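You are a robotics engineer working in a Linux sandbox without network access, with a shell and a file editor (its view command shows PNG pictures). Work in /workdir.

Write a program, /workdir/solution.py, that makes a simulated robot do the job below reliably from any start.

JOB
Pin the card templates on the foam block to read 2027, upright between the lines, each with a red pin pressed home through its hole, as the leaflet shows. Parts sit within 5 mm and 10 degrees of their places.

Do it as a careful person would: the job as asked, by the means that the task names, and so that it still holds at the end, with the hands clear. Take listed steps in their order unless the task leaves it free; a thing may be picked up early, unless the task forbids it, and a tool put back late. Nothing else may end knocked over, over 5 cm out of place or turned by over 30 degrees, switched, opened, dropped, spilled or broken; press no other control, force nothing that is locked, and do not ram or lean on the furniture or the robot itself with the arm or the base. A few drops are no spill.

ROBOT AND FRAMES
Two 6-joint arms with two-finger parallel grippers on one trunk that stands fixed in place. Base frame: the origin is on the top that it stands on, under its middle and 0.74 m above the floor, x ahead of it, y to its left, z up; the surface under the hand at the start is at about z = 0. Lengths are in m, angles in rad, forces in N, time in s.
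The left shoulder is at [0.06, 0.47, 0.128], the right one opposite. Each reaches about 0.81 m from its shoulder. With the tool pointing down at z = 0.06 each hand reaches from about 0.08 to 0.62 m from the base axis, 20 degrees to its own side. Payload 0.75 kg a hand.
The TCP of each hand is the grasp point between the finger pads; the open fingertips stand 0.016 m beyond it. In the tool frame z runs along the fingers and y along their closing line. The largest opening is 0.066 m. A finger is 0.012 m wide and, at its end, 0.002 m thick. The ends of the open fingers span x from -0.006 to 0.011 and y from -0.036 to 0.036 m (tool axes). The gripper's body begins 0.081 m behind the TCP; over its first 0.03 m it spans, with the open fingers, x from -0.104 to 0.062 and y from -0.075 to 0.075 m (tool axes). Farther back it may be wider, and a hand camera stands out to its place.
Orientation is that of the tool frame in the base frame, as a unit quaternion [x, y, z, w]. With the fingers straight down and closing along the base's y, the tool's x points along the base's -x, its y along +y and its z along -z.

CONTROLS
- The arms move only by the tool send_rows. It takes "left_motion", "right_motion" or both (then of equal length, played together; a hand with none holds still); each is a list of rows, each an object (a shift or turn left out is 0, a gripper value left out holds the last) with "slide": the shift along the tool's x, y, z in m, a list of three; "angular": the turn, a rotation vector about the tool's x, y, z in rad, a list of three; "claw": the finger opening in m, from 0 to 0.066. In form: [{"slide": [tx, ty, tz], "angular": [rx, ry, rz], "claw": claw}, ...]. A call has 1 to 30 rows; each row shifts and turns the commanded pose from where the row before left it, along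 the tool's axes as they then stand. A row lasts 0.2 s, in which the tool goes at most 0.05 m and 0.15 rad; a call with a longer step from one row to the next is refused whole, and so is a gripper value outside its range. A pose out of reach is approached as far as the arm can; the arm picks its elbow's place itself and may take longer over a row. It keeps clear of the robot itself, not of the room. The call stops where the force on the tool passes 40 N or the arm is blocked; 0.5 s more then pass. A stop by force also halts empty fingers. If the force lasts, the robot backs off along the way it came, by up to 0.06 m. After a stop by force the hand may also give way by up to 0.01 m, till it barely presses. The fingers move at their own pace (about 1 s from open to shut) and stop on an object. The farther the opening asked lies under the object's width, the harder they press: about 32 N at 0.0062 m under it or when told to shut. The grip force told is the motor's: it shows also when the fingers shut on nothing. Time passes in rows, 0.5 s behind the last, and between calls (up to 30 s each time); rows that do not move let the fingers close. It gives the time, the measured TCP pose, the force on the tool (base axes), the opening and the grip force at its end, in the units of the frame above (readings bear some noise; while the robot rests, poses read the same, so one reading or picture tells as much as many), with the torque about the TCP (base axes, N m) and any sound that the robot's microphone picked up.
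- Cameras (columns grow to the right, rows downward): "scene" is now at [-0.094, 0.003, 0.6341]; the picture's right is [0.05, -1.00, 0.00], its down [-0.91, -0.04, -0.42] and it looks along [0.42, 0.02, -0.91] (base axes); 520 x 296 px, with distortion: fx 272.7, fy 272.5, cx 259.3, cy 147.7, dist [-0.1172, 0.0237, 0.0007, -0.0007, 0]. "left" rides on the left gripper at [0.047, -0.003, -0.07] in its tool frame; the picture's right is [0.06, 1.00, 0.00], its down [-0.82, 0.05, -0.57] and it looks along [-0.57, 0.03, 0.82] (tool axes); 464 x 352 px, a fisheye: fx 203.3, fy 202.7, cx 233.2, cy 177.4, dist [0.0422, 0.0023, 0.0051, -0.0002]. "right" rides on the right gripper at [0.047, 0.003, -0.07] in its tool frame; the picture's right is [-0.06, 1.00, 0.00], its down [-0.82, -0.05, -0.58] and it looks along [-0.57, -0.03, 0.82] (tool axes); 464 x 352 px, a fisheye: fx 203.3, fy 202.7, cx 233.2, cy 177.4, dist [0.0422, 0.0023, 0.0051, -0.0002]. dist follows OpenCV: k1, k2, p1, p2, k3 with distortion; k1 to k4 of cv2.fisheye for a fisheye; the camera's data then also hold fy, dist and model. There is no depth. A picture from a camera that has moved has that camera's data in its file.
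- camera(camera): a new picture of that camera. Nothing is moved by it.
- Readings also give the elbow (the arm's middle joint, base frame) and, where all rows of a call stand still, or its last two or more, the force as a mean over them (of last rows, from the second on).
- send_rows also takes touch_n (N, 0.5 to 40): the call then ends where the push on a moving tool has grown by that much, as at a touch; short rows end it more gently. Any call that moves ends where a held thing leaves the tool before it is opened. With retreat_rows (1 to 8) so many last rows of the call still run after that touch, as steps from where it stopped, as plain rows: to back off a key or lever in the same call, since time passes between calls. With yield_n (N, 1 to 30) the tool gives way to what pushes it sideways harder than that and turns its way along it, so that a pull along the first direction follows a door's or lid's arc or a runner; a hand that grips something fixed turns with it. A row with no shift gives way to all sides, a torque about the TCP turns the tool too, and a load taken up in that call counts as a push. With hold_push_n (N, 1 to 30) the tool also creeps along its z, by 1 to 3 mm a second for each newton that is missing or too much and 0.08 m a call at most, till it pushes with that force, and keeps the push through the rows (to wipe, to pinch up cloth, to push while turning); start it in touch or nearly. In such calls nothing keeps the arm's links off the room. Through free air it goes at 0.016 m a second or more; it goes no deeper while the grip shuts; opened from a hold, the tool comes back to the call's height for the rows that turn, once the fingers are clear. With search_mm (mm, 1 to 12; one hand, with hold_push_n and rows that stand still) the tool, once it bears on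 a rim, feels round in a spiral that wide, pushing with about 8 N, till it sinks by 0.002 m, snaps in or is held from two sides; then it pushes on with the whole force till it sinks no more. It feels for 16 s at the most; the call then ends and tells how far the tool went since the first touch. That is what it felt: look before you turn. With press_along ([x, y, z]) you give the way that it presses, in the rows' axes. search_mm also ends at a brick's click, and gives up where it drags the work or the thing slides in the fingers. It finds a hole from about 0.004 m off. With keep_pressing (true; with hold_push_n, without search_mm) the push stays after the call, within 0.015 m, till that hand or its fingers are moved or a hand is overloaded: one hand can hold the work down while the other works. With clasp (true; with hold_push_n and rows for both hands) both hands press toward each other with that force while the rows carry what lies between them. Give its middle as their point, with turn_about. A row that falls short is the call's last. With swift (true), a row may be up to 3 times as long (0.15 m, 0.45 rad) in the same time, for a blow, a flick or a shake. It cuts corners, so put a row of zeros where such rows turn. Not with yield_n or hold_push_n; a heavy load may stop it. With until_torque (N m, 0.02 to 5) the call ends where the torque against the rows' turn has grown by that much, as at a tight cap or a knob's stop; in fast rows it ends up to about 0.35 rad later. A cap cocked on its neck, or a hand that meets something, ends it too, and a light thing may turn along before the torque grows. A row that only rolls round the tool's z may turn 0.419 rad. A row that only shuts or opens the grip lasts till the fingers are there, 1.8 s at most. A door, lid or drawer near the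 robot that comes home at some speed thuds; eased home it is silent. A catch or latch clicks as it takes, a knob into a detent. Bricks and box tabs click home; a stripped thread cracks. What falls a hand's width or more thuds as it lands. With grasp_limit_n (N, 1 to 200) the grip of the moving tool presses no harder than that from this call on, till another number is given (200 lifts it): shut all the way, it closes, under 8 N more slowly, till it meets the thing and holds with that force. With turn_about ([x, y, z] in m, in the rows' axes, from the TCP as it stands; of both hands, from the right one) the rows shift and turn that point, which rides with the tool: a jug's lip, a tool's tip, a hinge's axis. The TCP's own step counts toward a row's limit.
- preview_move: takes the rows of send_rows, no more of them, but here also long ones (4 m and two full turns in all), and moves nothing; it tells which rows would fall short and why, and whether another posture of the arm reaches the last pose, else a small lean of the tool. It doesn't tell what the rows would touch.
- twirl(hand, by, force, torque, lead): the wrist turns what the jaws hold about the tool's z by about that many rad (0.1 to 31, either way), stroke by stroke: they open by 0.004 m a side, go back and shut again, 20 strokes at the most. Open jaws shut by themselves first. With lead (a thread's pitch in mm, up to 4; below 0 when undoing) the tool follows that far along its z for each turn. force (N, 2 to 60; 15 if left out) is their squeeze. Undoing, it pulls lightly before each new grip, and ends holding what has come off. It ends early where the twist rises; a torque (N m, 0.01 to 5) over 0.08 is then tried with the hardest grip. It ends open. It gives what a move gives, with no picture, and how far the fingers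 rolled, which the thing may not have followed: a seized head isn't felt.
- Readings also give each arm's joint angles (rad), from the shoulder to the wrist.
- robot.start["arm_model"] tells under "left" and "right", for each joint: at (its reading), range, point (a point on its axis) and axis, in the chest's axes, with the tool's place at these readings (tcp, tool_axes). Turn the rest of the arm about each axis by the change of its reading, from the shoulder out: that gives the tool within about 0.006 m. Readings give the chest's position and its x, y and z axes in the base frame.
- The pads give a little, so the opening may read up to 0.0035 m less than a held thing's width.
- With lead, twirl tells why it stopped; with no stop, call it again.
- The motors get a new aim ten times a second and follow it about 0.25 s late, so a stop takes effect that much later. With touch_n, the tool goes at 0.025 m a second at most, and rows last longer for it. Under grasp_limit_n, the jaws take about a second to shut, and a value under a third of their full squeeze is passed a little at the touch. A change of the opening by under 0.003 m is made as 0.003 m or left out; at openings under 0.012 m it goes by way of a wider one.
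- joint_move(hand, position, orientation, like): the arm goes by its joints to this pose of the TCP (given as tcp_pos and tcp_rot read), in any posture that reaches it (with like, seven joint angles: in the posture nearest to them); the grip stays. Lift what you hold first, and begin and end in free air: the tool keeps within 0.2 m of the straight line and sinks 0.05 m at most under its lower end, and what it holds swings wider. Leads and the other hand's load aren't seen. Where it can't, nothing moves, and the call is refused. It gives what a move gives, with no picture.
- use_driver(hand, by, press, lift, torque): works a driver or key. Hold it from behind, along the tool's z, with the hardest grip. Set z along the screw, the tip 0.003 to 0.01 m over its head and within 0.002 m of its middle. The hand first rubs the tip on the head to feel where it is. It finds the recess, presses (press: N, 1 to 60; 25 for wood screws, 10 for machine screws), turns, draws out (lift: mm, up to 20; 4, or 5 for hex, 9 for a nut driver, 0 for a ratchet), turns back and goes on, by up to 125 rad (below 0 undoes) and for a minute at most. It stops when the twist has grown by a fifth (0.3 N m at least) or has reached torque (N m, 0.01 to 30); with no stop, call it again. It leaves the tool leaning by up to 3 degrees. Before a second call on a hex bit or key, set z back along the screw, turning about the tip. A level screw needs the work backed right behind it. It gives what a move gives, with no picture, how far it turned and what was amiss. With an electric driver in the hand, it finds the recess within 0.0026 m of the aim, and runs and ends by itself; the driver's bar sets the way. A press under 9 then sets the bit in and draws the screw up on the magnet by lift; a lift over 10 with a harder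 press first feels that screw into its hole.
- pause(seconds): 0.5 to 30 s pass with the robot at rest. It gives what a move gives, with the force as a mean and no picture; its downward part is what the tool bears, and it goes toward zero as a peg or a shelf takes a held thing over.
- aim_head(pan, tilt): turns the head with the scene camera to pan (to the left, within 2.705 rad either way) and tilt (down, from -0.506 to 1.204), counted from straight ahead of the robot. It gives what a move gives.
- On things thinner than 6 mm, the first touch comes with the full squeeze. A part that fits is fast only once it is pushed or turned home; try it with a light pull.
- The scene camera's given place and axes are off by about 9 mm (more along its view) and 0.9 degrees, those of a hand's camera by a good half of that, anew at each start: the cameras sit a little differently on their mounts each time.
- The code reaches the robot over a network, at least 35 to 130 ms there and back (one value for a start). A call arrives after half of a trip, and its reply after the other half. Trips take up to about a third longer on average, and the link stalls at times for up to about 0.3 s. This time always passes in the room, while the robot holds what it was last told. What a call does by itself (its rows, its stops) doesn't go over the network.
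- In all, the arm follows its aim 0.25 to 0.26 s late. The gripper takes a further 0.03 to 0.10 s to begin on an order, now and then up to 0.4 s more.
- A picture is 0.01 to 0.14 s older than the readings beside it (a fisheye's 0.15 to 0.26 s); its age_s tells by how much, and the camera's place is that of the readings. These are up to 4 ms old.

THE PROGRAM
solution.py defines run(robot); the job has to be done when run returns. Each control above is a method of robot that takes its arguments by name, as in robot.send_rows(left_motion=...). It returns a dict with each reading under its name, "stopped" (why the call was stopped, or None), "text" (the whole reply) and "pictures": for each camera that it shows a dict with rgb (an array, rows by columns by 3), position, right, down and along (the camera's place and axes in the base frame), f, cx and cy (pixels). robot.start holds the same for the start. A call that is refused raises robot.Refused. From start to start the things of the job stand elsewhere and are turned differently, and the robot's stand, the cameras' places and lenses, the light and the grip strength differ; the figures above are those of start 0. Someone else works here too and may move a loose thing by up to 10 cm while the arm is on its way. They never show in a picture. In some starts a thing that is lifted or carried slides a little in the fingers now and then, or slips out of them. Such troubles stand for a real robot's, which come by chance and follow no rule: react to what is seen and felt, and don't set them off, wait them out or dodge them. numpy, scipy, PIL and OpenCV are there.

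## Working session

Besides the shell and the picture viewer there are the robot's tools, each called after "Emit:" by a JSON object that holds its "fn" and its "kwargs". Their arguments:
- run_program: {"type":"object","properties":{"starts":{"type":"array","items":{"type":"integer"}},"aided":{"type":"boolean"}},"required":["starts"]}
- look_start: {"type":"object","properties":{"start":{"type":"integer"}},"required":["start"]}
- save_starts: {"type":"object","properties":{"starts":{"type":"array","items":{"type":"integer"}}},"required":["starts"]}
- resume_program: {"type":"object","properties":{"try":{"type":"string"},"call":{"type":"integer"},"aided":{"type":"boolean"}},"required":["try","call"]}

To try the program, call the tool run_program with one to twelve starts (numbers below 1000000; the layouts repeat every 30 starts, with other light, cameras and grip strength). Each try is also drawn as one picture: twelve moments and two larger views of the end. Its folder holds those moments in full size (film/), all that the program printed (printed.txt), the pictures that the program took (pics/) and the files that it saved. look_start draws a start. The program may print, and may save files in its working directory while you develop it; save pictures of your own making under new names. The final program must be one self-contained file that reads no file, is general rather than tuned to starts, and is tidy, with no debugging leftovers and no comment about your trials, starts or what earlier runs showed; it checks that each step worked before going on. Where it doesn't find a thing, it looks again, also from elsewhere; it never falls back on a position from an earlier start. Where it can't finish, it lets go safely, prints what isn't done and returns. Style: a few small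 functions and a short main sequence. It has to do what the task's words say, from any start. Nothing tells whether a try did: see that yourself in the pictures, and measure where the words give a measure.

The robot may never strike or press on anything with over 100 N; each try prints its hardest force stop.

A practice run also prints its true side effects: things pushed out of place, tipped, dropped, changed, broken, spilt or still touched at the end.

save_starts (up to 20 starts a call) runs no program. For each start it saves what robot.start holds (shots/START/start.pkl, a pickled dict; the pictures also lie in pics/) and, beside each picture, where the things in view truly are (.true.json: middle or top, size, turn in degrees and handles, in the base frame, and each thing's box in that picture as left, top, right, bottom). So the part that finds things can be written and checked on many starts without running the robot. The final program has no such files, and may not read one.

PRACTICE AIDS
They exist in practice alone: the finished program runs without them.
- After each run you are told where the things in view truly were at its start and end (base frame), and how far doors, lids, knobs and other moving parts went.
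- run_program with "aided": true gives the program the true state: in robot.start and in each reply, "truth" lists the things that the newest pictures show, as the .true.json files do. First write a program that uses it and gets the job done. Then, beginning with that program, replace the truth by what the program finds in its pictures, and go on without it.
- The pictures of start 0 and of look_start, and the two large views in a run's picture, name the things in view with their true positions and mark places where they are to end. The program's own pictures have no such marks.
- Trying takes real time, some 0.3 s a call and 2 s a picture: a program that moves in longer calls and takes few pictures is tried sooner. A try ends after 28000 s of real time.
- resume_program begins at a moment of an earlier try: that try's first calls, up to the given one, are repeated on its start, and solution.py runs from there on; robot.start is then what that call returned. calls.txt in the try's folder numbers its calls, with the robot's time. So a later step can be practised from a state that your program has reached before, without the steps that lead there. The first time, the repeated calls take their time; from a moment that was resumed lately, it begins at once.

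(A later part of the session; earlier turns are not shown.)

```bash
cd /workdir; cat src/p4_arm*
```

```text
# ---------------------------------------------------------------- the arms

JOINTS = [0, 1, 3, 4, 5, 6]
DEAD_BAND = np.array([4.5, 10, 4.5, 0, 0, 0]) / 1000
STIFFNESS = np.array([100, 230, 190, 90, 90, 15]) * 1000.0
WAIST_LIMIT = 76.5 * DEG
JOINT_ERROR = np.array([1.2, 1.5, 1.5, 2.5, 2.5, 2.5]) * DEG
FINGERTIP = np.array([8.8, 0, 16.5])
TRAVEL_Z = 100.0


def tool_at(tip, heading, lean):
    """The tool with its fingertips at tip, its camera toward heading and leaning that way (degrees)."""
    turn = frame(turn=(0, lean * DEG, 0)) @ frame(turn=(np.pi, 0, 0))
    return yawed(tip, heading * DEG) @ turn @ frame(-FINGERTIP)


def tip_of(tool):
    return placed(tool, FINGERTIP)


def rows_between(start, end):
    """The fewest rows that lead from one pose to the other."""
    step = twist_between(np.eye(4), inverse(start) @ end)
    count = int(max(np.linalg.norm(step[:3]) / 0.145, np.linalg.norm(step[3:]) / 48)) + 1
    turn, shift = step[:3] / count, step[3:] / count / 1000
    return [{"slide": placed(frame(turn=-i * turn), shift).tolist(), "angular": turn.tolist()}
            for i in range(count)]


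class Arm:
    """One arm: its kinematics, its friction, the error in its readings, and what it holds."""

    def __init__(self, robot, side):
        self.robot, self.side, self.reply = robot, side, robot.start
        self.sign = 1 if side == "left" else -1
        model, chest = robot.start["arm_model"][side], np.array(robot.start["chest position"])
        self.zero, self.limits = np.array(model["at"])[JOINTS], np.array(model["range"])[JOINTS]
        self.pivots = 1000 * (np.array(model["point"])[JOINTS] + chest)
        self.axes = unit(np.array(model["axis"])[JOINTS])
        self.tool = frame(1000 * (model["tcp"] + chest),
                          Rotation.from_matrix(np.transpose(model["tool_axes"])).as_rotvec())
        self.joints = self.solve(self.read_pose(), self.zero)
        self.aim, self.heading = self.joints, np.zeros(6)
        self.mount = inverse(self.read_pose()) @ picture_pose(robot.start["pictures"][side])
        self.calibrated, self.load, self.held, self.width = False, None, None, 0
        self.forget()

    def forget(self):
        self.error, self.cov = np.zeros(9), np.diag(np.r_[JOINT_ERROR, 12, 12, 4] ** 2)
        self.looked_from = self.joints

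    def read(self, name):
        return np.array(self.reply[f"{self.side}_{name}"])

    def read_pose(self):
        return frame(1000 * self.read("tcp_pos"), Rotation.from_quat(self.read("tcp_rot")).as_rotvec())

    @property
    def opening(self):
        return 1000 * float(self.read("opening"))

    def forward(self, joints, end=np.eye(4)):
        """The pose of something fixed to the tool, and its twist for each joint's turn."""
        chain, axes, pivots = np.eye(4), [], []
        for axis, pivot, angle in zip(self.axes, self.pivots, joints - self.zero):
            axes.append(chain[:3, :3] @ axis)
            pivots.append(placed(chain, pivot))
            chain = chain @ frame(pivot, axis * angle) @ frame(-pivot)
        pose = chain @ self.tool @ end
        return pose, np.c_[axes, np.cross(axes, pose[:3, 3] - pivots)].T

    def solve(self, goal, joints):
        scale = np.r_[200, 200, 200, 1, 1, 1]
        for _ in range(40):
            pose, slope = self.forward(joints)
            miss, slope = twist_between(pose, goal) * scale, slope * scale[:, None]
            if np.abs(miss).max() < 0.005:
                return joints
            step = np.linalg.solve(slope.T @ slope + np.eye(6), slope.T @ miss)
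            joints = joints + step / max(1, 2 * np.abs(step).max())
        raise Trouble(f"the {self.side} hand cannot reach there")

    def joints_for(self, goal):
        """The readings at which the tool truly has this pose, with the elbow up."""
        wrist = placed(goal, [0, 0, -200]) - self.pivots[1]
        waist = np.arctan2(-self.sign * wrist[1], wrist[0])
        roll = waist + self.sign * np.arctan2(-goal[0, 1], goal[1, 1])
        seed = np.array([waist, 0.3, 1.1, 0, 1.7, (roll + np.pi) % (2 * np.pi) - np.pi])
        return self.solve(shifted(goal, -self.error[6:]), seed) - self.error[:6]

    def room(self, goal):
        """How many mm the wrist is then from the limits of its reach; below 0 if beyond them."""
        try:
            joints = self.joints_for(goal)
        except Trouble:
            return -100
        wrist = placed(self.forward(joints)[0], [0, 0, -200]) - self.pivots[1]
        stops = np.minimum(joints - self.limits[:, 0], self.limits[:, 1] - joints).min()
        return min(600 - np.linalg.norm(wrist), (WAIST_LIMIT - joints[0]) * np.hypot(*wrist[:2]), 200 * stops)

    def camera(self, error):
        pose, slope = self.forward(self.joints + error[:6], self.mount)
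        return shifted(pose, error[6:]), np.c_[slope, np.eye(6)[:, 3:]]

    def pose_at(self, joints):
        return shifted(self.forward(joints + self.error[:6])[0], self.error[6:])

    @property
    def pose(self):
        return self.pose_at(self.joints)

    def look(self):
        moved = np.abs(self.joints - self.looked_from)
        drift = 0.002 + 0.02 * np.minimum(moved + 0.3 * moved.max(), 0.8)
        self.cov, self.looked_from = self.cov + np.diag(np.r_[drift, 0, 0, 0] ** 2), self.joints
        view = View(self.robot.camera(camera=self.side)["pictures"][self.side], self)
        view.hide_fingers(Fingers(self.opening).borders, self.mount)
        if isinstance(self.load, Card):
            view.hide_load(placed(self.held, self.load.points), self.mount)
        return view

    def calibrate(self):
        """Learn from the fingertips in the picture where the camera truly sits on the hand."""
        view, shape = self.look(), Fingers(self.opening)
        view.rgb = np.maximum(view.rgb, self.robot.start["pictures"][self.side]["rgb"])
        guess = view.slide(shape, self.pose, lattice((12, 12, 24), (1.2, 1.2, 2)) @ view.camera[:3, :3].T)
        seen = view.expect(shape, guess, spread(0.3, 0.3, 5, 5), (3, 2, 1.5, 1.5), held=True)
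        self.mount, self.calibrated = inverse(seen) @ self.pose @ self.mount, True

    def send(self, aims, claw=None, **options):
        """Play the rows that lead through these joint aims."""
        poses = [self.forward(aim)[0] for aim in [self.aim, *aims]]
        rows = [row for start, end in zip(poses, poses[1:]) for row in rows_between(start, end)]
        if claw is not None:
            rows[0]["claw"] = claw / 1000
        for first in range(0, len(rows), 30):
            self.reply = self.robot.send_rows(**{f"{self.side}_motion": rows[first:first + 30]}, **options)
            if self.reply["stopped"]:
                break
        self.joints, self.aim = self.solve(self.read_pose(), self.read("joint angles")[JOINTS]), aims[-1]
        if self.reply["stopped"] or "short by" in self.reply["text"]:
            self.aim, self.heading = self.joints, np.zeros(6)
            reason = self.reply["stopped"] or f"the {self.side} hand fell short of its aim"
            if self.load and "left the tool" in reason:
                self.release()
            raise Trouble(reason)

    def drive(self, way, speed, claw=None, still=2, bend=lambda joints: joints):
        """Turn the joints by this much, first taking up the friction of those that turn back."""
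        span = twist_between(self.forward(self.joints)[0], self.forward(self.joints + way)[0])
        count = int(max(np.linalg.norm(span[3:]), 320 * np.linalg.norm(way)) / speed) + 1
        heading = np.where(np.abs(way) > 0.002, np.sign(way), self.heading)
        lead, self.heading = self.aim - self.joints + (heading - self.heading) * DEAD_BAND, heading
        aims = [bend(self.joints + way * (i + 1) / count) + lead for i in range(count)]
        self.send(aims + aims[-1:] * still, claw)

    def move(self, goal, speed=10):
        self.drive(self.joints_for(goal) - self.joints, speed)

    def slide(self, shift, speed, still=2):
        goal = shifted(self.forward(self.joints)[0], shift)
        self.drive(self.solve(goal, self.joints) - self.joints, speed, still=still)

    def aloft(self, joints):
        """These joints, with the shoulder raised so far that the fingertips pass over everything."""
        lack = max(TRAVEL_Z - tip_of(self.pose_at(joints))[2], 0)
        return joints + np.eye(6)[1] * lack / self.forward(joints, frame(FINGERTIP))[1][5, 1]

    def travel(self, goal, claw=None):
        """Rise, and go above the goal without dipping on the way."""
        lack = TRAVEL_Z - tip_of(self.pose)[2]
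        if lack > 8:
            self.slide(UP * min(lack, 40), 20, still=0)
        if lack > 48:
            self.drive(self.aloft(self.joints) - self.joints, 30, still=0)
        end = self.joints_for(raised(goal, np.clip(TRAVEL_Z - tip_of(goal)[2], 0, 40)))
        self.drive(self.aloft(end) - self.joints, 35, claw, bend=self.aloft)

    def slope(self):
        """The way up from the tool along which no big joint has to turn back on coming down."""
        outward = unit((placed(self.pose, [0, 0, -200]) - self.pivots[1]) * [1, 1, 0])
        return UP + 0.15 * (outward + np.cross(UP, outward))

    def descend(self, point, target, heights):
        """Bring a point of the tool down toward the target by stages, correcting at each."""
        for height in heights:
            self.slide(target + height * self.slope() - placed(self.pose, point), 3, still=1)

    def press(self, force, line, sag):
        """Push straight down with this force, on the upright line through a pose of the readings."""
        depth = self.forward(self.joints)[0][2, 3] - line[2, 3]
        joints = self.solve(shifted(line, UP * depth), self.joints)
        aim = joints + sag - force * self.forward(joints)[1][5] / STIFFNESS
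        self.send([self.aim + (aim - self.aim) * part for part in (0.25, 0.5, 0.75, 1, 1)])

    def grip(self, shape, pose, width):
        self.load, self.held, self.width = shape, inverse(self.pose) @ pose, width
        self.send([self.aim] * 2, 0, grasp_limit_n=shape.SQUEEZE)
        self.check_grip()

    def check_grip(self):
        if abs(self.opening - self.width) > 4:
            self.release()
            raise Trouble(f"the {self.side} hand has no proper hold")

    def release(self):
        """Open the fingers a little and rise clear."""
        self.load = None
        self.send([self.aim] * 2, min(max(self.width + 6, 22), 66), grasp_limit_n=200)
        self.slide(UP * 28, 6)

    def lowest(self):
        """The height of the lowest point of the load and the fingertips."""
        tips = FINGERTIP + [[0, self.width / 2, 0], [0, -self.width / 2, 0]]
        return placed(self.pose, np.vstack([placed(self.held, self.load.points), tips]))[:, 2].min()
```

```bash
cd /workdir; cat src/p5_find* src/p6_bench*
```

```text
# ---------------------------------------------------------------- finding things

def likely_poses(view, shape, centre, half, yaws, least=0.55):
    """Where a flat shape may lie, level with centre and near it: (likeness, pose), best first."""
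    step, radius = shape.GRAIN, shape.RADIUS // shape.GRAIN * shape.GRAIN
    image, places = view.from_above(view.image(shape), centre + UP * shape.TOP, np.add(half, radius), step)
    cells = int(radius / step)
    grid = np.stack(np.mgrid[-cells:cells + 1, -cells:cells + 1], -1) * step
    beyond = shape.beyond(grid.reshape(-1, 2)).reshape(grid.shape[:2]).astype("float32") / step
    scores = []
    for yaw in yaws:
        turn = cv2.getRotationMatrix2D((cells, cells), yaw / DEG, 1)
        turned = cv2.warpAffine(beyond, turn, beyond.shape, borderValue=99)
        scores.append(cv2.matchTemplate(image, np.clip(0.5 - turned / 2, 0, 1), cv2.TM_CCOEFF_NORMED,
                                        mask=(turned < 6).astype("float32")))
    scores = np.nan_to_num(scores, posinf=0)
    best = scores.max(0)
    peaks = np.argwhere((best == cv2.dilate(best, np.ones((25, 25)))) & (best > least))
    found = [(best[i, j], yawed(places[i + cells, j + cells] - UP * shape.TOP, yaws[scores[:, i, j].argmax()]))
             for i, j in peaks]
    return sorted(found, key=lambda item: -item[0])


def red_spots(view, centre, half):
    """The places, level with centre, of red patches of about a pin's size."""
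    image, places = view.from_above(view.rgb[..., 0] - 1.7 * view.rgb[..., 1], centre, half)
    count, labels, stats, _ = cv2.connectedComponentsWithStats((image > 20).astype("uint8"))
    return [places[labels == i].mean(0) for i in range(1, count) if 40 < stats[i, cv2.CC_STAT_AREA] < 900]


def find_foam(views):
    for view in views:
        for _, guess in likely_poses(view, FOAM, np.array([200, 0, FOAM_Z]), (150, 220), np.arange(-45, 46, 5) * DEG):
            pose = view.fit(FOAM, guess, spread(0.01, 3, 10, 0.01), FINE, shifts((5, 5), 5), least=0.6)
            if pose is not None:
                return pose
    raise Trouble("the block is not in sight")


# ---------------------------------------------------------------- the bench

PINNED_Z = 72.0
SPARE_PLACES = [yawed((100, y, BOARD_Z - FOAM_Z), yaw * DEG)
                for yaw in (0, 45, -45, 90, -90, 120, -120, 180) for y in (0, 60, -60, 110)]
HOUSINGS = np.vstack([lattice((15, 24, 0), (10, 8, 1)) + (50, 0, -53),
                      lattice((80, 75, 0), (16, 15, 1)) + (-22, 0, -81)])


def hand_points(opening):
    """Points on the outside of the fingers, the camera and the gripper's body."""
    fingers = [np.linspace(border[1:7], border[2:8], 4).reshape(-1, 3) for border in Fingers(opening).borders]
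    return np.vstack([*fingers, HOUSINGS])


def at_least(tool, height):
    return raised(tool, max(height - tip_of(tool)[2], 0))


class Bench:
    """The robot at its work: where the block is, what is in the way, and how far the job is."""

    def __init__(self, robot):
        self.robot, self.foam = robot, None
        self.pinned = self.setbacks = self.misses = 0
        self.left, self.right = self.arms = Arm(robot, "left"), Arm(robot, "right")

    @property
    def card(self):
        return DIGITS[self.pinned]

    @property
    def slot(self):
        return self.foam @ frame(SLOTS[self.pinned])

    @property
    def hole(self):
        return placed(self.foam, HOLES[self.pinned])

    @property
    def spare_places(self):
        """Poses on the free part of the board, between the block and the leaflet."""
        return [self.foam @ place for place in SPARE_PLACES]

    def ground(self, points, pins=False):
        """The height of the kit under each point."""
        boxes = np.array(BOXES + [(x, y, 8, 8, PINNED_Z) for x, y, _ in HOLES[:self.pinned * pins]])
        away = placed(inverse(self.foam), points)[..., None, :2] - boxes[:, :2]
        return ((np.abs(away) < boxes[:, 2:4]).all(-1) * boxes[:, 4]).max(-1)

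    def resting(self, view, point, height):
        """The place on the ground above which a point of that height shows like this one."""
        for level in (FOAM_Z, RAIL_Z, REST_Z, BOARD_Z, 0):
            place = view.behind(point, level + height) - UP * height
            if self.ground(place) >= level:
                return place

    def clearance(self, tool, opening):
        """By how much the hand clears the kit; only the fingertips may bear on it."""
        points = hand_points(opening)
        needed = np.clip((FINGERTIP[2] - points[:, 2]) / 3 - 5, -5, 4)
        points = placed(tool, points)
        return (points[:, 2] - self.ground(points, pins=True) - needed).min()

    def suited(self, ways):
        """The ways, (arm, tool pose, ...), that are clear and in easy reach; failing that, those that barely are."""
        for room, slack in ((15, 0), (3, 4)):
            found = False
            for way in ways:
                arm, tools, opening = way[:3]
                if all(self.clearance(tool, opening) > -slack
                       and arm.room(tool) > room and arm.room(raised(tool, 40)) > room for tool in tools):
                    found = True
                    yield way
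            if found:
                return

    def choose(self, ways, purpose):
        for way in self.suited(ways):
            return way
        raise Trouble(f"no hand can get to {purpose}")

    def free_arms(self, point):
        """The empty hands, that on the point's side first."""
        return [arm for arm in self.arms[::1 if point[1] > -60 else -1] if arm.load is None]

    def send_in(self, arm, goal, claw=None):
        """Travel with one hand while the other keeps out of the way."""
        self.park(self.right if arm is self.left else self.left)
        arm.travel(goal, claw)

    def needle_is_in(self, arm):
        point = placed(arm.pose, arm.held[:3, 3])
        return arm.load is PIN and point[2] < self.ground(point) - 2 and point[2] > RAIL_Z

    def park(self, arm):
        """Take the hand aside; it keeps only a pin that is ready to go in."""
        if arm.load and self.needle_is_in(arm):
            arm.release()
        if arm.load not in (None, PIN):
            self.set_down(arm, self.spare_places)
        goal = tool_at((250, 340 * arm.sign, 170), 0, 0)
        if np.linalg.norm(tip_of(arm.pose) - tip_of(goal)) > 35:
            arm.travel(goal, None if arm.load else 66)

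    def set_down(self, arm, places):
        """Lay the load on the board, at the first of these poses that the hand gets to."""
        ways = [(arm, [place @ inverse(arm.held)], arm.width) for place in places]
        _, (tool,), _ = self.choose(ways, "a free place")
        arm.travel(tool)
        arm.move(raised(tool, 30))
        arm.descend(FINGERTIP, tip_of(arm.pose) + UP * (BOARD_Z - 1 - arm.lowest()), (8, 0))
        arm.release()

    def scenes(self):
        """Pictures by the head camera with the hands aside, straight ahead first."""
        for pan, tilt in ((0, 1.05), (0.4, 1.15), (-0.4, 1.15)):
            for arm in self.arms:
                self.park(arm)
            self.robot.aim_head(pan=pan, tilt=tilt)
            picture = self.robot.camera(camera="scene")["pictures"]["scene"]
            yield View(picture, Head(picture))

    def views(self):
        """Pictures of the board for as long as more are asked for: by the head, then by the hands."""
        for view in self.scenes():
            view.fit(FOAM, self.foam, KNOWN, FINE, shifts((8, 8), 8))
            yield view
        for x, y in product((-10, 100), (200, 0, -200)):
            view = self.look_at(placed(self.foam, (x, y, 40)))
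            if view is not None:
                yield view

    def sight(self, arm):
        """A picture by the hand, with the arm's error corrected by the block in it."""
        view = arm.look()
        view.expect(FOAM, self.foam, KNOWN, COARSE[:4], shifts((10, 10), 10))
        lengthwise = np.outer(np.arange(-10, 11, 1.25), np.r_[0, 0, 0, self.foam[:3, 1]])
        view.expect(FOAM, self.foam, KNOWN, COARSE[4:], lengthwise)
        return view

    def look_at(self, point):
        """A close picture of a place, if a hand can get above it."""
        ways = [(arm, [at_least(tool_at(point + UP * 33, heading * arm.sign, lean), height)], 66)
                for height, arm, lean, heading in product((60, 85), self.free_arms(point), (20, 32), (20, 0, 50, 80))]
        for arm, (tool,), _ in self.suited(ways):
            self.send_in(arm, raised(tool, 12), 66)
            arm.move(raised(tool, 12), 15)
            return self.sight(arm) if self.ground(point) == FOAM_Z else arm.look()

    def orient(self):
        """Find the block, and let each arm learn from it how far its readings are off."""
        self.foam = find_foam(self.scenes())
        for arm in (self.right, self.left):
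            arm.forget()
            place = (50 - 15 * (self.setbacks % 3), 110 * arm.sign, 70)
            self.send_in(arm, self.foam @ tool_at(place, 20 * arm.sign, 10))
            if not arm.calibrated:
                arm.calibrate()
            arm.look().expect(FOAM, self.foam, KNOWN, (14, *COARSE), shifts((30, 30), 15))
```

```bash
cd /workdir; cat src/p7_cards* src/p8_pins*
```

```text
# ---------------------------------------------------------------- handling

def pick(bench, arm, shape, pose, grip, width):
    """Close in on a thing, measuring it anew as the hand comes down, and grip it."""
    doubt = spread(0.01 + 0.3 * tilt_of(pose) / DEG, 2, 2, 0.7)
    bench.send_in(arm, pose @ grip, opening_for(width))
    for height in (45, 22):
        arm.move(shifted(pose @ grip, arm.slope() * height))
        pose = arm.look().expect(shape, pose, doubt, COARSE, shifts((8, 8), 8))
    for heights in ((12, 5), (0,)):
        arm.descend(FINGERTIP, tip_of(pose @ grip), heights)
        pose = arm.look().expect(shape, pose, doubt, least=0.4)
    arm.grip(shape, pose, width)


def opening_for(width):
    return min(width + 11, 66)


def grips_on(shape, pose, misses):
    """The grips on a lying thing, (tool pose, width), the best first; each miss puts another first.

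    Off its rest only the fingers' very tips get beside a card: they take a stroke, or stand upright.
    """
    flat = abs(pose[2, 3] - REST_Z) > 3
    grips = sorted(shape.grips, key=lambda grip: flat and grip[2] > 20)
    turn = misses % len(grips)
    for flip, (point, heading, width) in product((0, 180), grips[turn:] + grips[:turn]):
        for lean in (0, 7) if flat and width > 20 else (20, 27, 34, 10, 0):
            yield yawed((*point, shape.GRIP_HEIGHT), (heading + flip) * DEG) @ tool_at((2, 0, 0), 0, lean), width


def lift(bench, shape, pose, goals):
    """Take up a lying thing by a grip that also suits one of the goals; return the arm and that goal."""
    ways = [(arm, [pose @ grip], opening_for(width), grip, width)
            for arm, (grip, width) in product(bench.free_arms(pose[:3, 3]), grips_on(shape, pose, bench.misses))]
    ways = [(arm, [goal @ grip], opening, grip, width, goal)
            for goal, (arm, _, opening, grip, width) in product(goals, bench.suited(ways))]
    arm, _, _, grip, width, goal = bench.choose(ways, f"the {shape.name}")
    bench.misses += 1
    pick(bench, arm, shape, pose, grip, width)
    arm.slide(UP * 20, 5)
    measure_load(arm, arm.look())
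    bench.misses = 0
    return arm, goal


def measure_load(arm, view):
    """Learn how the thing now sits in the fingers."""
    arm.check_grip()
    pose = view.expect(arm.load, arm.pose @ arm.held, spread(2.5, 2.5, 2, 1), COARSE[1:], shifts((5, 5), 5), held=True)
    arm.held = inverse(arm.pose) @ pose


# ---------------------------------------------------------------- the cards

YAWS = np.arange(-180, 180, 12) * DEG
TILTS = np.pad(lattice((25, 25), (25, 25)) * DEG, ((0, 0), (0, 4)))


def examine_card(bench, place):
    """The pose of the next digit's card from a close look at a place, or None if it is not there."""
    card, view = bench.card, bench.look_at(place)
    for _, guess in likely_poses(view, card, place, (25, 25), YAWS, 0.45)[:2] if view else []:
        pose = view.fit(card, guess, spread(15, 10, 10, 10), COARSE, TILTS, least=0.7, held=True)
        if pose is not None and tilt_of(pose) < 5 * DEG:
            start = np.r_[0, 0, 0, view.behind(pose[:3, 3], place[2]) - place]
            pose = view.fit(card, yawed(place, yaw_of(pose)), spread(0.01, 3, 4, 0.5), COARSE, [start])
        if pose is not None:
            return hole_end_first(view, pose) if card is NOUGHT else pose


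def hole_end_first(view, pose):
    """The nought's outline fits either way round; its hole tells which is right."""
    def card_colour(pose):
        points = NOUGHT.hole + UP * NOUGHT.TOP + lattice((1, 1, 0), (1, 1, 1))
        return sample(NOUGHT.colour(view.rgb), view.pixels(placed(pose, points))).mean()
    return min(pose, pose @ yawed(0, np.pi), key=card_colour)


def find_card(bench):
    """The pose of a loose card of the next digit: one on the block first, else the nearest."""
    taken, slot = placed(bench.foam, SLOTS[:bench.pinned]), bench.slot[:3, 3]
    for view in bench.views():
        ranked = []
        for likeness, guess in likely_poses(view, bench.card, placed(bench.foam, (40, 0, -25)), (165, 370), YAWS, 0.6):
            place = bench.resting(view, guess[:3, 3], 0)
            if all(distance(place, other) > 20 for other in taken):
                ranked.append((likeness < 0.77 and place[2] < FOAM_Z - 1, distance(place, slot), place))
        for *_, place in sorted(ranked, key=lambda item: item[:2])[:4]:
            pose = examine_card(bench, place)
            if pose is not None:
                return pose
    raise Trouble(f"no loose {bench.card.name} is in sight")


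def lies_well(bench, pose, tolerance):
    """Whether the card lies upright in its slot, with its hole over the block's."""
    turn = np.linalg.norm(twist_between(bench.slot, pose)[:3])
    return distance(placed(pose, bench.card.hole), bench.hole) < tolerance and turn < 5.5 * DEG


def place_card(bench, arm, goal):
    """Lower the card with its hole over the block's, and let it go."""
    arm.travel(shifted(goal @ inverse(arm.held), arm.slope() * 30))
    measure_load(arm, bench.sight(arm))
    arm.move(shifted(goal @ inverse(arm.held), arm.slope() * 18), 8)
    for heights in ((9, 5), (2.5, 0.3)):
        measure_load(arm, bench.sight(arm))
        hole = placed(arm.held, bench.card.hole)
        target = bench.hole + UP * (placed(arm.pose, hole)[2] - arm.lowest())
        arm.descend(hole, target, heights)
    for _ in range(3):
        if distance(placed(arm.pose, hole), target) > 1.3:
            arm.descend(hole, target, (0.3,))
    arm.release()


def lay_card(bench):
    """Bring the next digit's card into its slot, and return its pose there.

    A hand at the end of its reach lets the card down slanting, or leaves it on the board for the other.
    """
    card, pose = bench.card, find_card(bench)
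    goals = [raised(bench.slot, abs(tilt) / 2) @ frame(turn=(0, tilt * DEG, 0)) for tilt in (0, 4, -4, 8, -8, 12, -12)]
    for tries_left in range(4, -1, -1):
        if lies_well(bench, pose, 1.9 if tries_left > 1 else 2.5):
            return pose
        if not tries_left:
            raise Trouble(f"the {card.name} does not come to lie over its hole")
        arm, goal = lift(bench, card, pose, goals + bench.spare_places)
        if goal[2, 3] < RAIL_Z:
            bench.set_down(arm, [goal, *bench.spare_places])
            pose = find_card(bench)
        else:
            place_card(bench, arm, goal)
            pose = bench.sight(arm).expect(card, bench.slot, spread(0.01, 5, 4, 0.1), COARSE, shifts((6, 6), 6))


# ---------------------------------------------------------------- the pins

HEADINGS = (-35, -20, -50, -65, -78, -5)
STANDING_GRIPS = [tool_at((1, 0, 15.3), 0, lean) for lean in (30, 35, 40)]
LYING_GRIPS = [tool_at((0, 0, 16), 0, lean) for lean in (55, 60, 65)]
PIN_WIDTH, STANDING_DEPTH, HOME_DEPTH = 11.5, 14.5, 13.0


def point_first(view, pose):
    """A lying pin's head looks much the same either way round; the needle tells which is right."""
    def streak(pose):
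        image = view.rgb.mean(2)
        points = lattice((4, 0, 0), (1, 1, 1)) + (16, 0, LYING_PIN.AXIS[2, 3])
        cut = np.array([sample(image, view.pixels(placed(pose, points + (0, y, 0)))).mean()
                        for y in np.arange(-4, 4.1, 0.5)])
        left, middle, right = cut[:-8], cut[4:-4], cut[8:]
        return np.nan_to_num(np.abs(2 * middle - left - right) - np.abs(left - right)).max()
    return max(pose, pose @ yawed(0, np.pi), key=streak)


def examine_pin(bench, place):
    """The shape and pose of a pin from a close look at a place, or None if there is none."""
    view = bench.look_at(place + UP * 8)
    spots = red_spots(view, place + UP * 8, (35, 35)) if view else []
    if not spots:
        return None
    place = min(spots, key=lambda spot: distance(spot, place)) - UP * 8
    in_holder = abs(place[2] - RAIL_Z) < 1
    if in_holder or distance(place, bench.hole) < 12:
        doubt = spread(0.01, 0.01, 4, 0.5 if in_holder else 6)
        pose = view.fit(PIN, frame(place - UP * STANDING_DEPTH), doubt, COARSE, shifts((4, 4), 4), least=0.6)
        if pose is not None:
            return PIN, pose
    turns = np.outer(np.arange(-90, 90, 15) * DEG, [0, 0, 1, 0, 0, 0])
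    pose = view.fit(LYING_PIN, frame(place), spread(0.01, 90, 4, 1), COARSE[1:], turns, least=0.55)
    return None if pose is None else (LYING_PIN, point_first(view, pose))


def find_pin(bench):
    """The shape and pose of a loose pin: one on the block first, then those in the holder."""
    taken = placed(bench.foam, HOLES[:bench.pinned])
    for view in bench.views():
        places = [bench.resting(view, spot, 8) for spot in red_spots(view, placed(bench.foam, (30, 0, -16)), (170, 400))]
        places = [place for place in places if all(distance(place, other) > 10 for other in taken)]
        for place in sorted(places, key=lambda place: (-place[2], place[1]))[:5]:
            found = examine_pin(bench, place)
            if found:
                return found
    raise Trouble("no loose pin is in sight")


def pin_ways(bench, poses, grips):
    """The ways for the right hand to take a pin at one of these poses and press it home."""
    return [(bench.right, [pose @ grip, yawed(bench.hole - UP * HOME_DEPTH, heading * DEG) @ grip],
             opening_for(PIN_WIDTH), pose, grip) for grip, heading, pose in product(grips, HEADINGS, poses)]


def take_standing_pin(bench, pose):
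    poses = [yawed(pose[:3, 3], heading * DEG) for heading in (-25, -50, 0, -75)]
    arm, *_, pose, grip = bench.choose(pin_ways(bench, poses, STANDING_GRIPS), "the pin")
    pick(bench, arm, PIN, pose, grip, PIN_WIDTH)


def take_lying_pin(bench, pose):
    """Grip a lying pin from behind; if it lies badly for that, only lay it down better."""
    axis = LYING_PIN.AXIS
    for arm, *_, grip in bench.suited(pin_ways(bench, [pose @ axis], LYING_GRIPS)):
        pick(bench, arm, LYING_PIN, pose, axis @ grip, PIN_WIDTH)
        arm.load, arm.held = PIN, arm.held @ axis
        return
    ways = pin_ways(bench, [place @ axis for place in bench.spare_places], LYING_GRIPS)
    goals = [way[3] @ inverse(axis) for way in islice(bench.suited(ways), 8)] + bench.spare_places
    arm, goal = lift(bench, LYING_PIN, pose, goals)
    bench.set_down(arm, [goal, *goals])


def take_pin(bench):
    """See to it that the right hand holds a pin."""
    for _ in range(4):
        if bench.right.load is None:
            shape, pose = find_pin(bench)
            (take_standing_pin if shape is PIN else take_lying_pin)(bench, pose)
    if bench.right.load is None:
        raise Trouble("no pin lies so that it can be pressed in")


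def measure_pin(arm, own, side):
    """Learn how the pin sits in the fingers, from the hand's own picture and one from the side."""
    arm.check_grip()
    pose, doubt = arm.pose @ arm.held, spread(1.5, 0.01, 1.5, 1.5)
    for view, shape, reaches, widen in ((own, PIN, COARSE[1:], 5), (own, NEEDLE, FINE[1:], 1),
                                        (side, FLANGE, FINE[1:], 1), (side, NEEDLE, (2, 1.5, 1.5), 1)):
        seen = view.fit(shape, pose, doubt, reaches, least=0.35, held=True)
        if seen is not None:
            pose, doubt = seen, widen * view.doubt + spread(0.1, 0.01, 0.1, 0.1)
    arm.held = inverse(arm.pose) @ pose


def steer_pin(bench, laid):
    """Bring the needle's point into the card's hole while the left hand watches from the side."""
    arm, hole = bench.right, bench.hole
    bench.sight(arm)
    pin = arm.pose @ arm.held
    upright = frame(hole + arm.slope() * 22, np.cross(pin[:3, 2], UP)) @ frame(-pin[:3, 3])
    arm.move(upright @ arm.pose, 8)
    bench.sight(arm)
    for heights in ((13, 8), (4,), (1.5,)):
        mouth = (hole + placed(laid, bench.card.hole)) / 2 + UP * Card.TOP
        arm.descend(arm.held[:3, 3], mouth, heights)
        view = bench.sight(arm)
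        laid = view.expect(bench.card, laid, spread(0.01, 1, 1, 0.01), FINE)
        if not lies_well(bench, laid, 3):
            raise Trouble(f"the {bench.card.name} has left its place")
        measure_pin(arm, view, bench.sight(bench.left))
    arm.descend(arm.held[:3, 3], (hole + placed(laid, bench.card.hole)) / 2, (-0.5,))


def press_pin(bench):
    """Press the pin in, step by step harder; tell whether its needle has entered."""
    arm = bench.right
    miss = bench.hole - placed(arm.pose, arm.held[:3, 3])
    line, sag = shifted(arm.forward(arm.joints)[0], miss), arm.aim - arm.joints
    for force in (3, 6, 8, 10, 11, 12, 13, 14, 15, 16, 18):
        arm.press(force, line, sag)
        depth = (bench.hole - placed(arm.pose, arm.held[:3, 3]))[2]
        stuck = depth < 2 and (force > 11 or force > 7 and arm.read("ft_force")[2] > 9)
        if stuck or depth > HOME_DEPTH + 1:
            break
    arm.press(0, line, sag)
    return not stuck


def watch(bench, pin):
    """Post the left hand where it sees the hole from the side of a pin held in this pose."""
    side = yaw_of(pin) / DEG + 105
    bench.left.travel(tool_at(placed(yawed(bench.hole, side * DEG), (150, 0, 45)), side, 30), 66)
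    bench.sight(bench.left)


def insert_pin(bench, laid):
    """Carry the pin to the hole and press it in, aiming anew if it stands on the rim."""
    arm = bench.right
    arm.slide(UP * 25, 3)
    homes = [yawed(bench.hole - UP * HOME_DEPTH, heading * DEG) for heading in HEADINGS]
    _, (tool,), _ = bench.choose([(arm, [home @ inverse(arm.held)], 22) for home in homes], "the hole")
    watch(bench, tool @ arm.held)
    arm.travel(shifted(tool, arm.slope() * 43))
    for _ in range(3):
        steer_pin(bench, laid)
        if press_pin(bench):
            return
        arm.slide(UP * 12, 3)
    raise Trouble("the needle does not find the hole")


def pin_card(bench, laid):
    """Press a pin home through the card, and see that it is home."""
    arm, hole = bench.right, bench.hole
    take_pin(bench)
    if bench.needle_is_in(arm):
        watch(bench, arm.pose @ arm.held)
        press_pin(bench)
    else:
        insert_pin(bench, laid)
    arm.release()
    pin = bench.sight(bench.left).expect(PIN, frame(hole - UP * 12), spread(1, 0.01, 1, 3), COARSE[1:])
    if hole[2] - pin[2, 3] < HOME_DEPTH - 1.2:
        raise Trouble("the pin is not home yet")


# ---------------------------------------------------------------- the job

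PATIENCE = 15


def clear_away(bench):
    """Put down whatever is still held, and take both hands aside."""
    for arm, _ in product(bench.arms, range(3)):
        try:
            if arm.load:
                bench.set_down(arm, bench.spare_places)
            bench.park(arm)
        except (Trouble, bench.robot.Refused) as trouble:
            print(f"Trouble in taking the {arm.side} hand aside: {trouble}.")


def run(robot):
    bench = Bench(robot)
    while bench.pinned < len(DIGITS) and bench.setbacks < PATIENCE:
        try:
            bench.orient()
            while bench.pinned < len(DIGITS):
                pin_card(bench, lay_card(bench))
                bench.pinned += 1
        except (Trouble, robot.Refused) as trouble:
            print(f"Setback at digit {bench.pinned + 1}: {trouble}.")
            bench.setbacks += 1
    clear_away(bench)
    if bench.pinned < len(DIGITS):
        print("Not done: the digits", ", ".join(card.name for card in DIGITS[bench.pinned:]), "are not pinned.")
    else:
        print("All four digits are pinned.")
```

```bash
cd /workdir; cat dev/hook.py dev/inject.py dev/sum.sh dev/ed.py dev/q7.py dev/replay.py; ls runs | tail -20
```

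```text
# ---- dev hooks
import re, pickle, time, copy, os, builtins, traceback
np.set_printoptions(precision=1, suppress=True, linewidth=200)
LOG=[]
_F=open('log.txt','w')
def log(*a): builtins.print(*a,file=_F,flush=True)
def print(*a):
    log('!!',*a); builtins.print(*a)
    if 'Setback' in a[0]: log('   at',[f.name+':%d'%f.lineno for f in traceback.extract_tb(__import__('sys').exc_info()[2])][1:])
def show(p):
    if p is None: return 'None'
    e=Rotation.from_matrix(p[:3,:3]).as_euler('xyz',degrees=True)
    return '(%.1f %.1f %.1f | %.1f %.1f %.1f)'%(*p[:3,3],*e)
def sname(s): return s.name if isinstance(s,Card) else type(s).__name__
def overlay(view,shape,pose,col):
    if not hasattr(view,'im'): view.im=cv2.resize(view.lens['rgb'][...,::-1],None,fx=2,fy=2,interpolation=cv2.INTER_CUBIC)
    px=view.trace(shape,pose,view.camera,1.5)[3]
    for u in np.round((px+0.5)*2-0.5).astype(int):
        if 0<=u[0]<view.im.shape[1] and 0<=u[1]<view.im.shape[0]: view.im[u[1],u[0]]=col
_vinit=View.__init__
def vinit(s,p,o):
    _vinit(s,p,o); s.n=len(LOG); st={k:copy.deepcopy(v) for k,v in o.__dict__.items() if k not in('robot','reply','load')}
    LOG.append(dict(pic=p,state=st,fits=[],truth=TRUTH[0],call=SPY[0].n,foam=BENCH[0].foam,pinned=BENCH[0].pinned,reply={k:v for k,v in getattr(o,'reply',{}).items() if k not in('pictures','truth','arm_model')}))
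View.__init__=vinit
_fit=View.fit
def fit(s,shape,guess,doubt,*a,**k):
    s.match=0; before=s.camera; r=_fit(s,shape,guess,doubt,*a,**k)
    LOG[s.n]['fits'].append((sname(shape),guess,doubt,a,k,r,s.match))
    d=twist_between(before,s.camera)
    log('    v%d %s %s m=%.2f %s cam %s %s'%(s.n,getattr(s.owner,'side','h')[0],sname(shape),s.match,show(r) if r is not None else 'NONE '+show(guess),d[:3]/DEG,d[3:]))
    overlay(s,shape,guess if r is None else r,(255,0,255) if r is None else (0,255,0)); cv2.imwrite('v%03d.jpg'%s.n,s.im,[1,88])
    return r
View.fit=fit
TRUTH=[None]; SPY=[None]; BENCH=[None]
class Spy:
    def __init__(s,robot): s.r=robot; s.start=robot.start; s.Refused=robot.Refused; TRUTH[0]=robot.start.get('truth'); s.n=0; s.clock=0
    def __getattr__(s,name):
        def call(**k):
            r=getattr(s.r,name)(**k); s.n+=1; s.clock=r.get('clock',s.clock)
            if name=='camera': TRUTH[0]=r.get('truth')
            t=' '.join(l for l in r['text'].split('\n') if not re.match(r"(clock|chest|head pan|(left|right)_|(left|right) joints allow)",l)).strip()
            if r.get('stopped') or (t and name=='send_rows' and t!='heard: snap'): log('  #%d'%s.n,t[:200])
            return r
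        return call
def truth(*names):
    T=TRUTH[0] or []; b=[t for t in T if 'block' in t['name']]
    L=['%s %s %d %d'%(t['name'].split()[-1],np.round(np.array(t['centre'])*1000).astype(int),t['yaw'],t['tilt']) for t in T if any(n in t['name'] for n in names)]
    if L: log('     true','; '.join(L))
SENDS=[]
_send=Arm.send
def send(s,aims,*a,**k):
    try: return _send(s,aims,*a,**k)
    finally: SENDS.append(dict(side=s.side,n=s.robot.n,aim=aims[-1],joints=s.joints,F=s.read('ft_force'),pose=s.pose,opening=s.opening,load=s.load and s.load.name,text=s.reply['stopped']))
Arm.send=send
_binit=Bench.__init__
def binit(s,r): BENCH[0]=s; _binit(s,r)
Bench.__init__=binit
def wrap(owner,name,before=None,after=None):
    f=owner[name] if isinstance(owner,dict) else getattr(owner,name)
    def g(*a,**k):
        if before: before(*a,**k)
        r=f(*a,**k)
        if after: after(r,*a,**k)
        return r
    owner.__setitem__(name,g) if isinstance(owner,dict) else setattr(owner,name,g)
G=globals()
def tool_txt(t):
    z=-t[:3,2]; return 'h%d l%d'%(np.arctan2(-t[0,1]*-1,t[1,1]*-1)/DEG,np.arccos(z[2])/DEG)
STATE={}
wrap(G,'lay_card',lambda b: log('SLOT',b.pinned,'call',SPY[0].n,'t %.0f'%SPY[0].clock))
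wrap(G,'find_card',after=lambda r,b:(log('  found card',show(inverse(b.foam)@r)),truth('card','block') if b.setbacks else 0))
wrap(G,'find_pin',after=lambda r,b:(log('  found',sname(r[0]),show(inverse(b.foam)@r[1])),truth('pin','block') if b.setbacks or r[0] is not PIN else 0))
def _pick(b,arm,shape,pose,grip,width): STATE['grip']=grip; log('  pick',arm.side,sname(shape),'w',width,tool_txt(pose@grip),'call',SPY[0].n)
wrap(G,'pick',_pick)
wrap(Arm,'grip',lambda s,shape,pose,w: log('  miss',tip_of(s.pose)-tip_of(pose@STATE['grip']),'F',s.read('ft_force')),lambda r,s,*a: log('  grip %.1f'%s.opening,s.read('grasp_force')))
def _ml(r,arm,*a):
    d=inverse(STATE['held'])@arm.held
    if np.linalg.norm(d[:3,3])>1.5 or tilt_of(d)>2.5*DEG or abs(yaw_of(d))>2.5*DEG: log('  inhand shift',show(d),'%.1f'%arm.opening)
def _mp(r,arm,*a):
    p=arm.pose@arm.held; log('  two-view',show(inverse(STATE['held'])@arm.held),'tip',p[:3,3]-BENCH[0].hole,'tilt %.1f'%(tilt_of(p)/DEG),[t['tilt'] for t in TRUTH[0] or [] if 'pin' in t['name'] and t['centre'][2]>.066])
wrap(G,'measure_load',lambda arm,*a: STATE.update(held=arm.held),_ml)
wrap(G,'measure_pin',lambda arm,*a: STATE.update(held=arm.held),_mp)
wrap(G,'place_card',lambda b,arm,goal: log('  place tilt %.0f'%(tilt_of(goal)/DEG),tool_txt(goal@inverse(arm.held)),'call',SPY[0].n))
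def _lw(r,b,pose,tol):
    d=placed(pose,b.card.hole)-b.hole
    if tol<2.9 and np.linalg.norm(d)<40: log(' RESULT card',b.pinned,d[:2],'yaw %.1f'%(yaw_of(inverse(b.slot)@pose)/DEG),r)
wrap(G,'lies_well',after=_lw)
def _pr(r,s,force,*a):
    at=placed(s.pose,s.held[:3,3])-BENCH[0].hole; STATE['push'].append('%d:%s%.0f%s'%(force,at if force in(3,0) else '%.1f/'%at[2],s.read('ft_force')[2],'*'*('snap' in s.reply['text'])))
wrap(Arm,'press',after=_pr)
wrap(G,'press_pin',lambda b: STATE.update(push=[tool_txt(b.right.pose),str(placed(b.right.pose,b.right.held[:3,3])-b.hole)]),lambda r,b: log('  push',' '.join(STATE['push']),r))
wrap(Bench,'set_down',lambda b,arm,places: log('  set_down',arm.side,arm.load.name,show(inverse(b.foam)@places[0]),'call',SPY[0].n))
wrap(G,'pin_card',after=lambda r,b,laid: log(' RESULT pin',b.pinned,LOG[-1]['fits'][-1][5][:3,3]-b.hole,'m %.2f'%LOG[-1]['fits'][-1][6]))
_run=run
def run(robot):
    t=time.process_time(); SPY[0]=Spy(robot)
    try: _run(SPY[0])
    finally:
        pickle.dump(LOG,open('log.pkl','wb')); pickle.dump(SENDS,open('sends.pkl','wb')); log('END cpu',round(time.process_time()-t),'views',len(LOG),'t %.0f'%SPY[0].clock)

# ---- injected drops
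import random
RND=random.Random(os.urandom(8)); BUDGET=dict(card=2,pin=2); INJ=[None]
_spy=Spy.__getattr__
def spy(s,name):
    f=_spy(s,name)
    def call(**k):
        if name=='send_rows' and INJ[0]:
            side,n,claw=INJ[0]; INJ[0]=None; rows=k[side+'_motion']; rows[min(n,len(rows)-1)]['claw']=claw
        return f(**k)
    return call
Spy.__getattr__=spy
_drive=Arm.drive
def drive(s,way,speed,claw=None,still=2,bend=lambda j:j):
    kind='card' if isinstance(s.load,Card) else 'pin'
    if s.load and speed>=20 and BUDGET[kind] and RND.random()<(0.4 if speed==35 else 0.08):
        BUDGET[kind]-=1; part=RND.uniform(0.15,1)
        span=twist_between(s.forward(s.joints)[0],s.forward(s.joints+way*part)[0])
        count=int(max(np.linalg.norm(span[3:]),320*np.linalg.norm(way*part))/speed)+1
        INJ[0]=(s.side,max(count-2,0),min(s.width+12,66)/1000)
        _drive(s,way*part,speed,None,2,bend)
        log('INJECT',kind,'at',placed(inverse(BENCH[0].foam),tip_of(s.pose)),'call',SPY[0].n); s.width=min(s.width+6,60); s.release(); raise Trouble('injected drop')
    _drive(s,way,speed,claw,still,bend)
Arm.drive=drive
#!/bin/bash
# usage: sum.sh run pattern
for d in /workdir/runs/$1_*; do echo "== $(basename $d)"; grep -E "$2" $d/log.txt | cut -c1-${3:-220}; done
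def sub(path, old, new, count=1):
    path='/workdir/'+path; s=open(path).read(); assert old in s, (path, old); open(path,'w').write(s.replace(old,new,count))
from replay import *
import lib,time
L=load(23,11)
class Stop(Exception): pass
def fake(bench,arm,shape,pose,grip,width): raise Stop(arm,grip,width)
def txt(t): return 'h%d l%d'%(np.arctan2(t[0,1],-t[1,1])/DEG,np.arccos(-t[2,2])/DEG)
def mk(foam,k):
    b=bench_of(L,0); b.misses=0; b.foam=foam; b.pinned=k
    b.arms=b.left,b.right=[view(L,[i for i,l in enumerate(L) if l['state'].get('side')==s][0]).owner for s in ('left','right')]
    return b
def plan(b,shape,pose,goals):
    ch=b.choose; rec=[]
    def c(ways,p): rec.append(ch(ways,p)); return rec[-1]
    b.choose=c; lib.pick=fake
    try: lift(b,shape,pose,goals)
    except Stop: pass
    finally: del b.choose
    arm,(t,),_,grip,w,goal=rec[-1]
    return goal,'%s w%d %s>%s t%d r%d'%(arm.side[0],w,txt(pose@grip),txt(t),tilt_of(goal)/DEG,min(arm.room(t),arm.room(raised(t,40)),arm.room(pose@grip),99))
if __name__=='__main__':
  for c in [(131,0),(131,50),(131,-50),(181,0),(181,50),(231,-100),(231,50),(231,100)]:
    foam=frame((*c,53)); t0=time.time(); out=[]
    for k,r in enumerate([(114,182),(10,182),(10,258),(114,258)]):
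        b=mk(foam,k); pose=foam@frame((*r,-35))
        goals=[raised(b.slot,abs(t)/2)@frame(turn=(0,t*DEG,0)) for t in (0,4,-4,8,-8,12,-12)]+b.spare_places
        g,s=plan(b,b.card,pose,goals)
        if g[2,3]<28: s+=' RELAY%s '%(inverse(foam)@g)[:2,3].astype(int)+plan(b,b.card,g,goals)[1]
        w=b.choose(pin_ways(b,[yawed(placed(foam,(22,-270+28*k,-39.5)),h*DEG) for h in (-25,-50,0,-75)],STANDING_GRIPS),'')
        l=next(b.suited(pin_ways(b,[p@LYING_PIN.AXIS for p in b.spare_places],LYING_GRIPS)),None)
        out.append(s+' | pin '+txt(w[1][0])+'>'+txt(w[1][1])+' | lying '+('-' if l is None else txt(l[1][0])+'>'+txt(l[1][1])))
    print(c,'%.0fs'%(time.time()-t0)); print('   '+'\n   '.join(out),flush=True)
import sys,pickle,glob,copy; sys.path.insert(0,'/workdir/dev')
from lib import *
from mont import mont
np.set_printoptions(precision=2,suppress=True,linewidth=200)
def load(run,start='*'): return pickle.load(open(glob.glob('/workdir/runs/%03d_start%s'%(run,start))[0]+'/log.pkl','rb'))
def view(L,i):
    st=L[i]['state']; o=object.__new__(Head if 'given' in st else Arm); o.__dict__.update(copy.deepcopy(st)); o.reply=L[i]['reply']; o.load=None
    v=View(L[i]['pic'],o)
    if 'given' not in st:
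        v.hide_fingers(Fingers(o.opening).borders,o.mount)
        f=L[i]['fits']
        if o.held is not None and abs(o.opening-o.width)<3 and f and f[-1][0] in '027' and f[-1][4].get('held'): v.hide_load(placed(o.held,DIGITS[L[i]['pinned']].points),o.mount)
    return v
def bench_of(L,i):
    b=object.__new__(Bench); b.foam=L[i].get('foam'); b.pinned=L[i].get('pinned',0); b.setbacks=0; return b
def show(p):
    if p is None: return 'None'
    return '(%.1f %.1f %.1f | %.1f %.1f %.1f)'%(*p[:3,3],*Rotation.from_matrix(p[:3,:3]).as_euler('xyz',degrees=True))
def crop(v,items,half=36,s=6,centre=None):
    cam=v.camera; px=[v.trace(sh,p,cam,1.5)[3] for sh,p in items]
    c=np.round(px[0].mean(0) if centre is None else centre).astype(int)-half
    im=cv2.warpAffine(v.lens['rgb'][...,::-1].copy(),np.array([[s,0,-c[0]*s],[0,s,-c[1]*s]],float),(2*half*s,)*2,flags=cv2.INTER_CUBIC)
    for q,col in zip(px,[(0,255,0),(255,255,0),(255,0,255)]):
        for u in np.round((q-c)*s).astype(int): cv2.circle(im,tuple(u.tolist()),1 if s>3 else 0,col,-1)
    return im
022_start14
022_start5
022_start6
022_start7
022_start8
022_start9
023_start11
023_start30
024_start10
024_start11
024_start6
024_start9
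025_start15
025_start16
025_start17
025_start18
025_start19
025_start20
025_start21
025_start22
```

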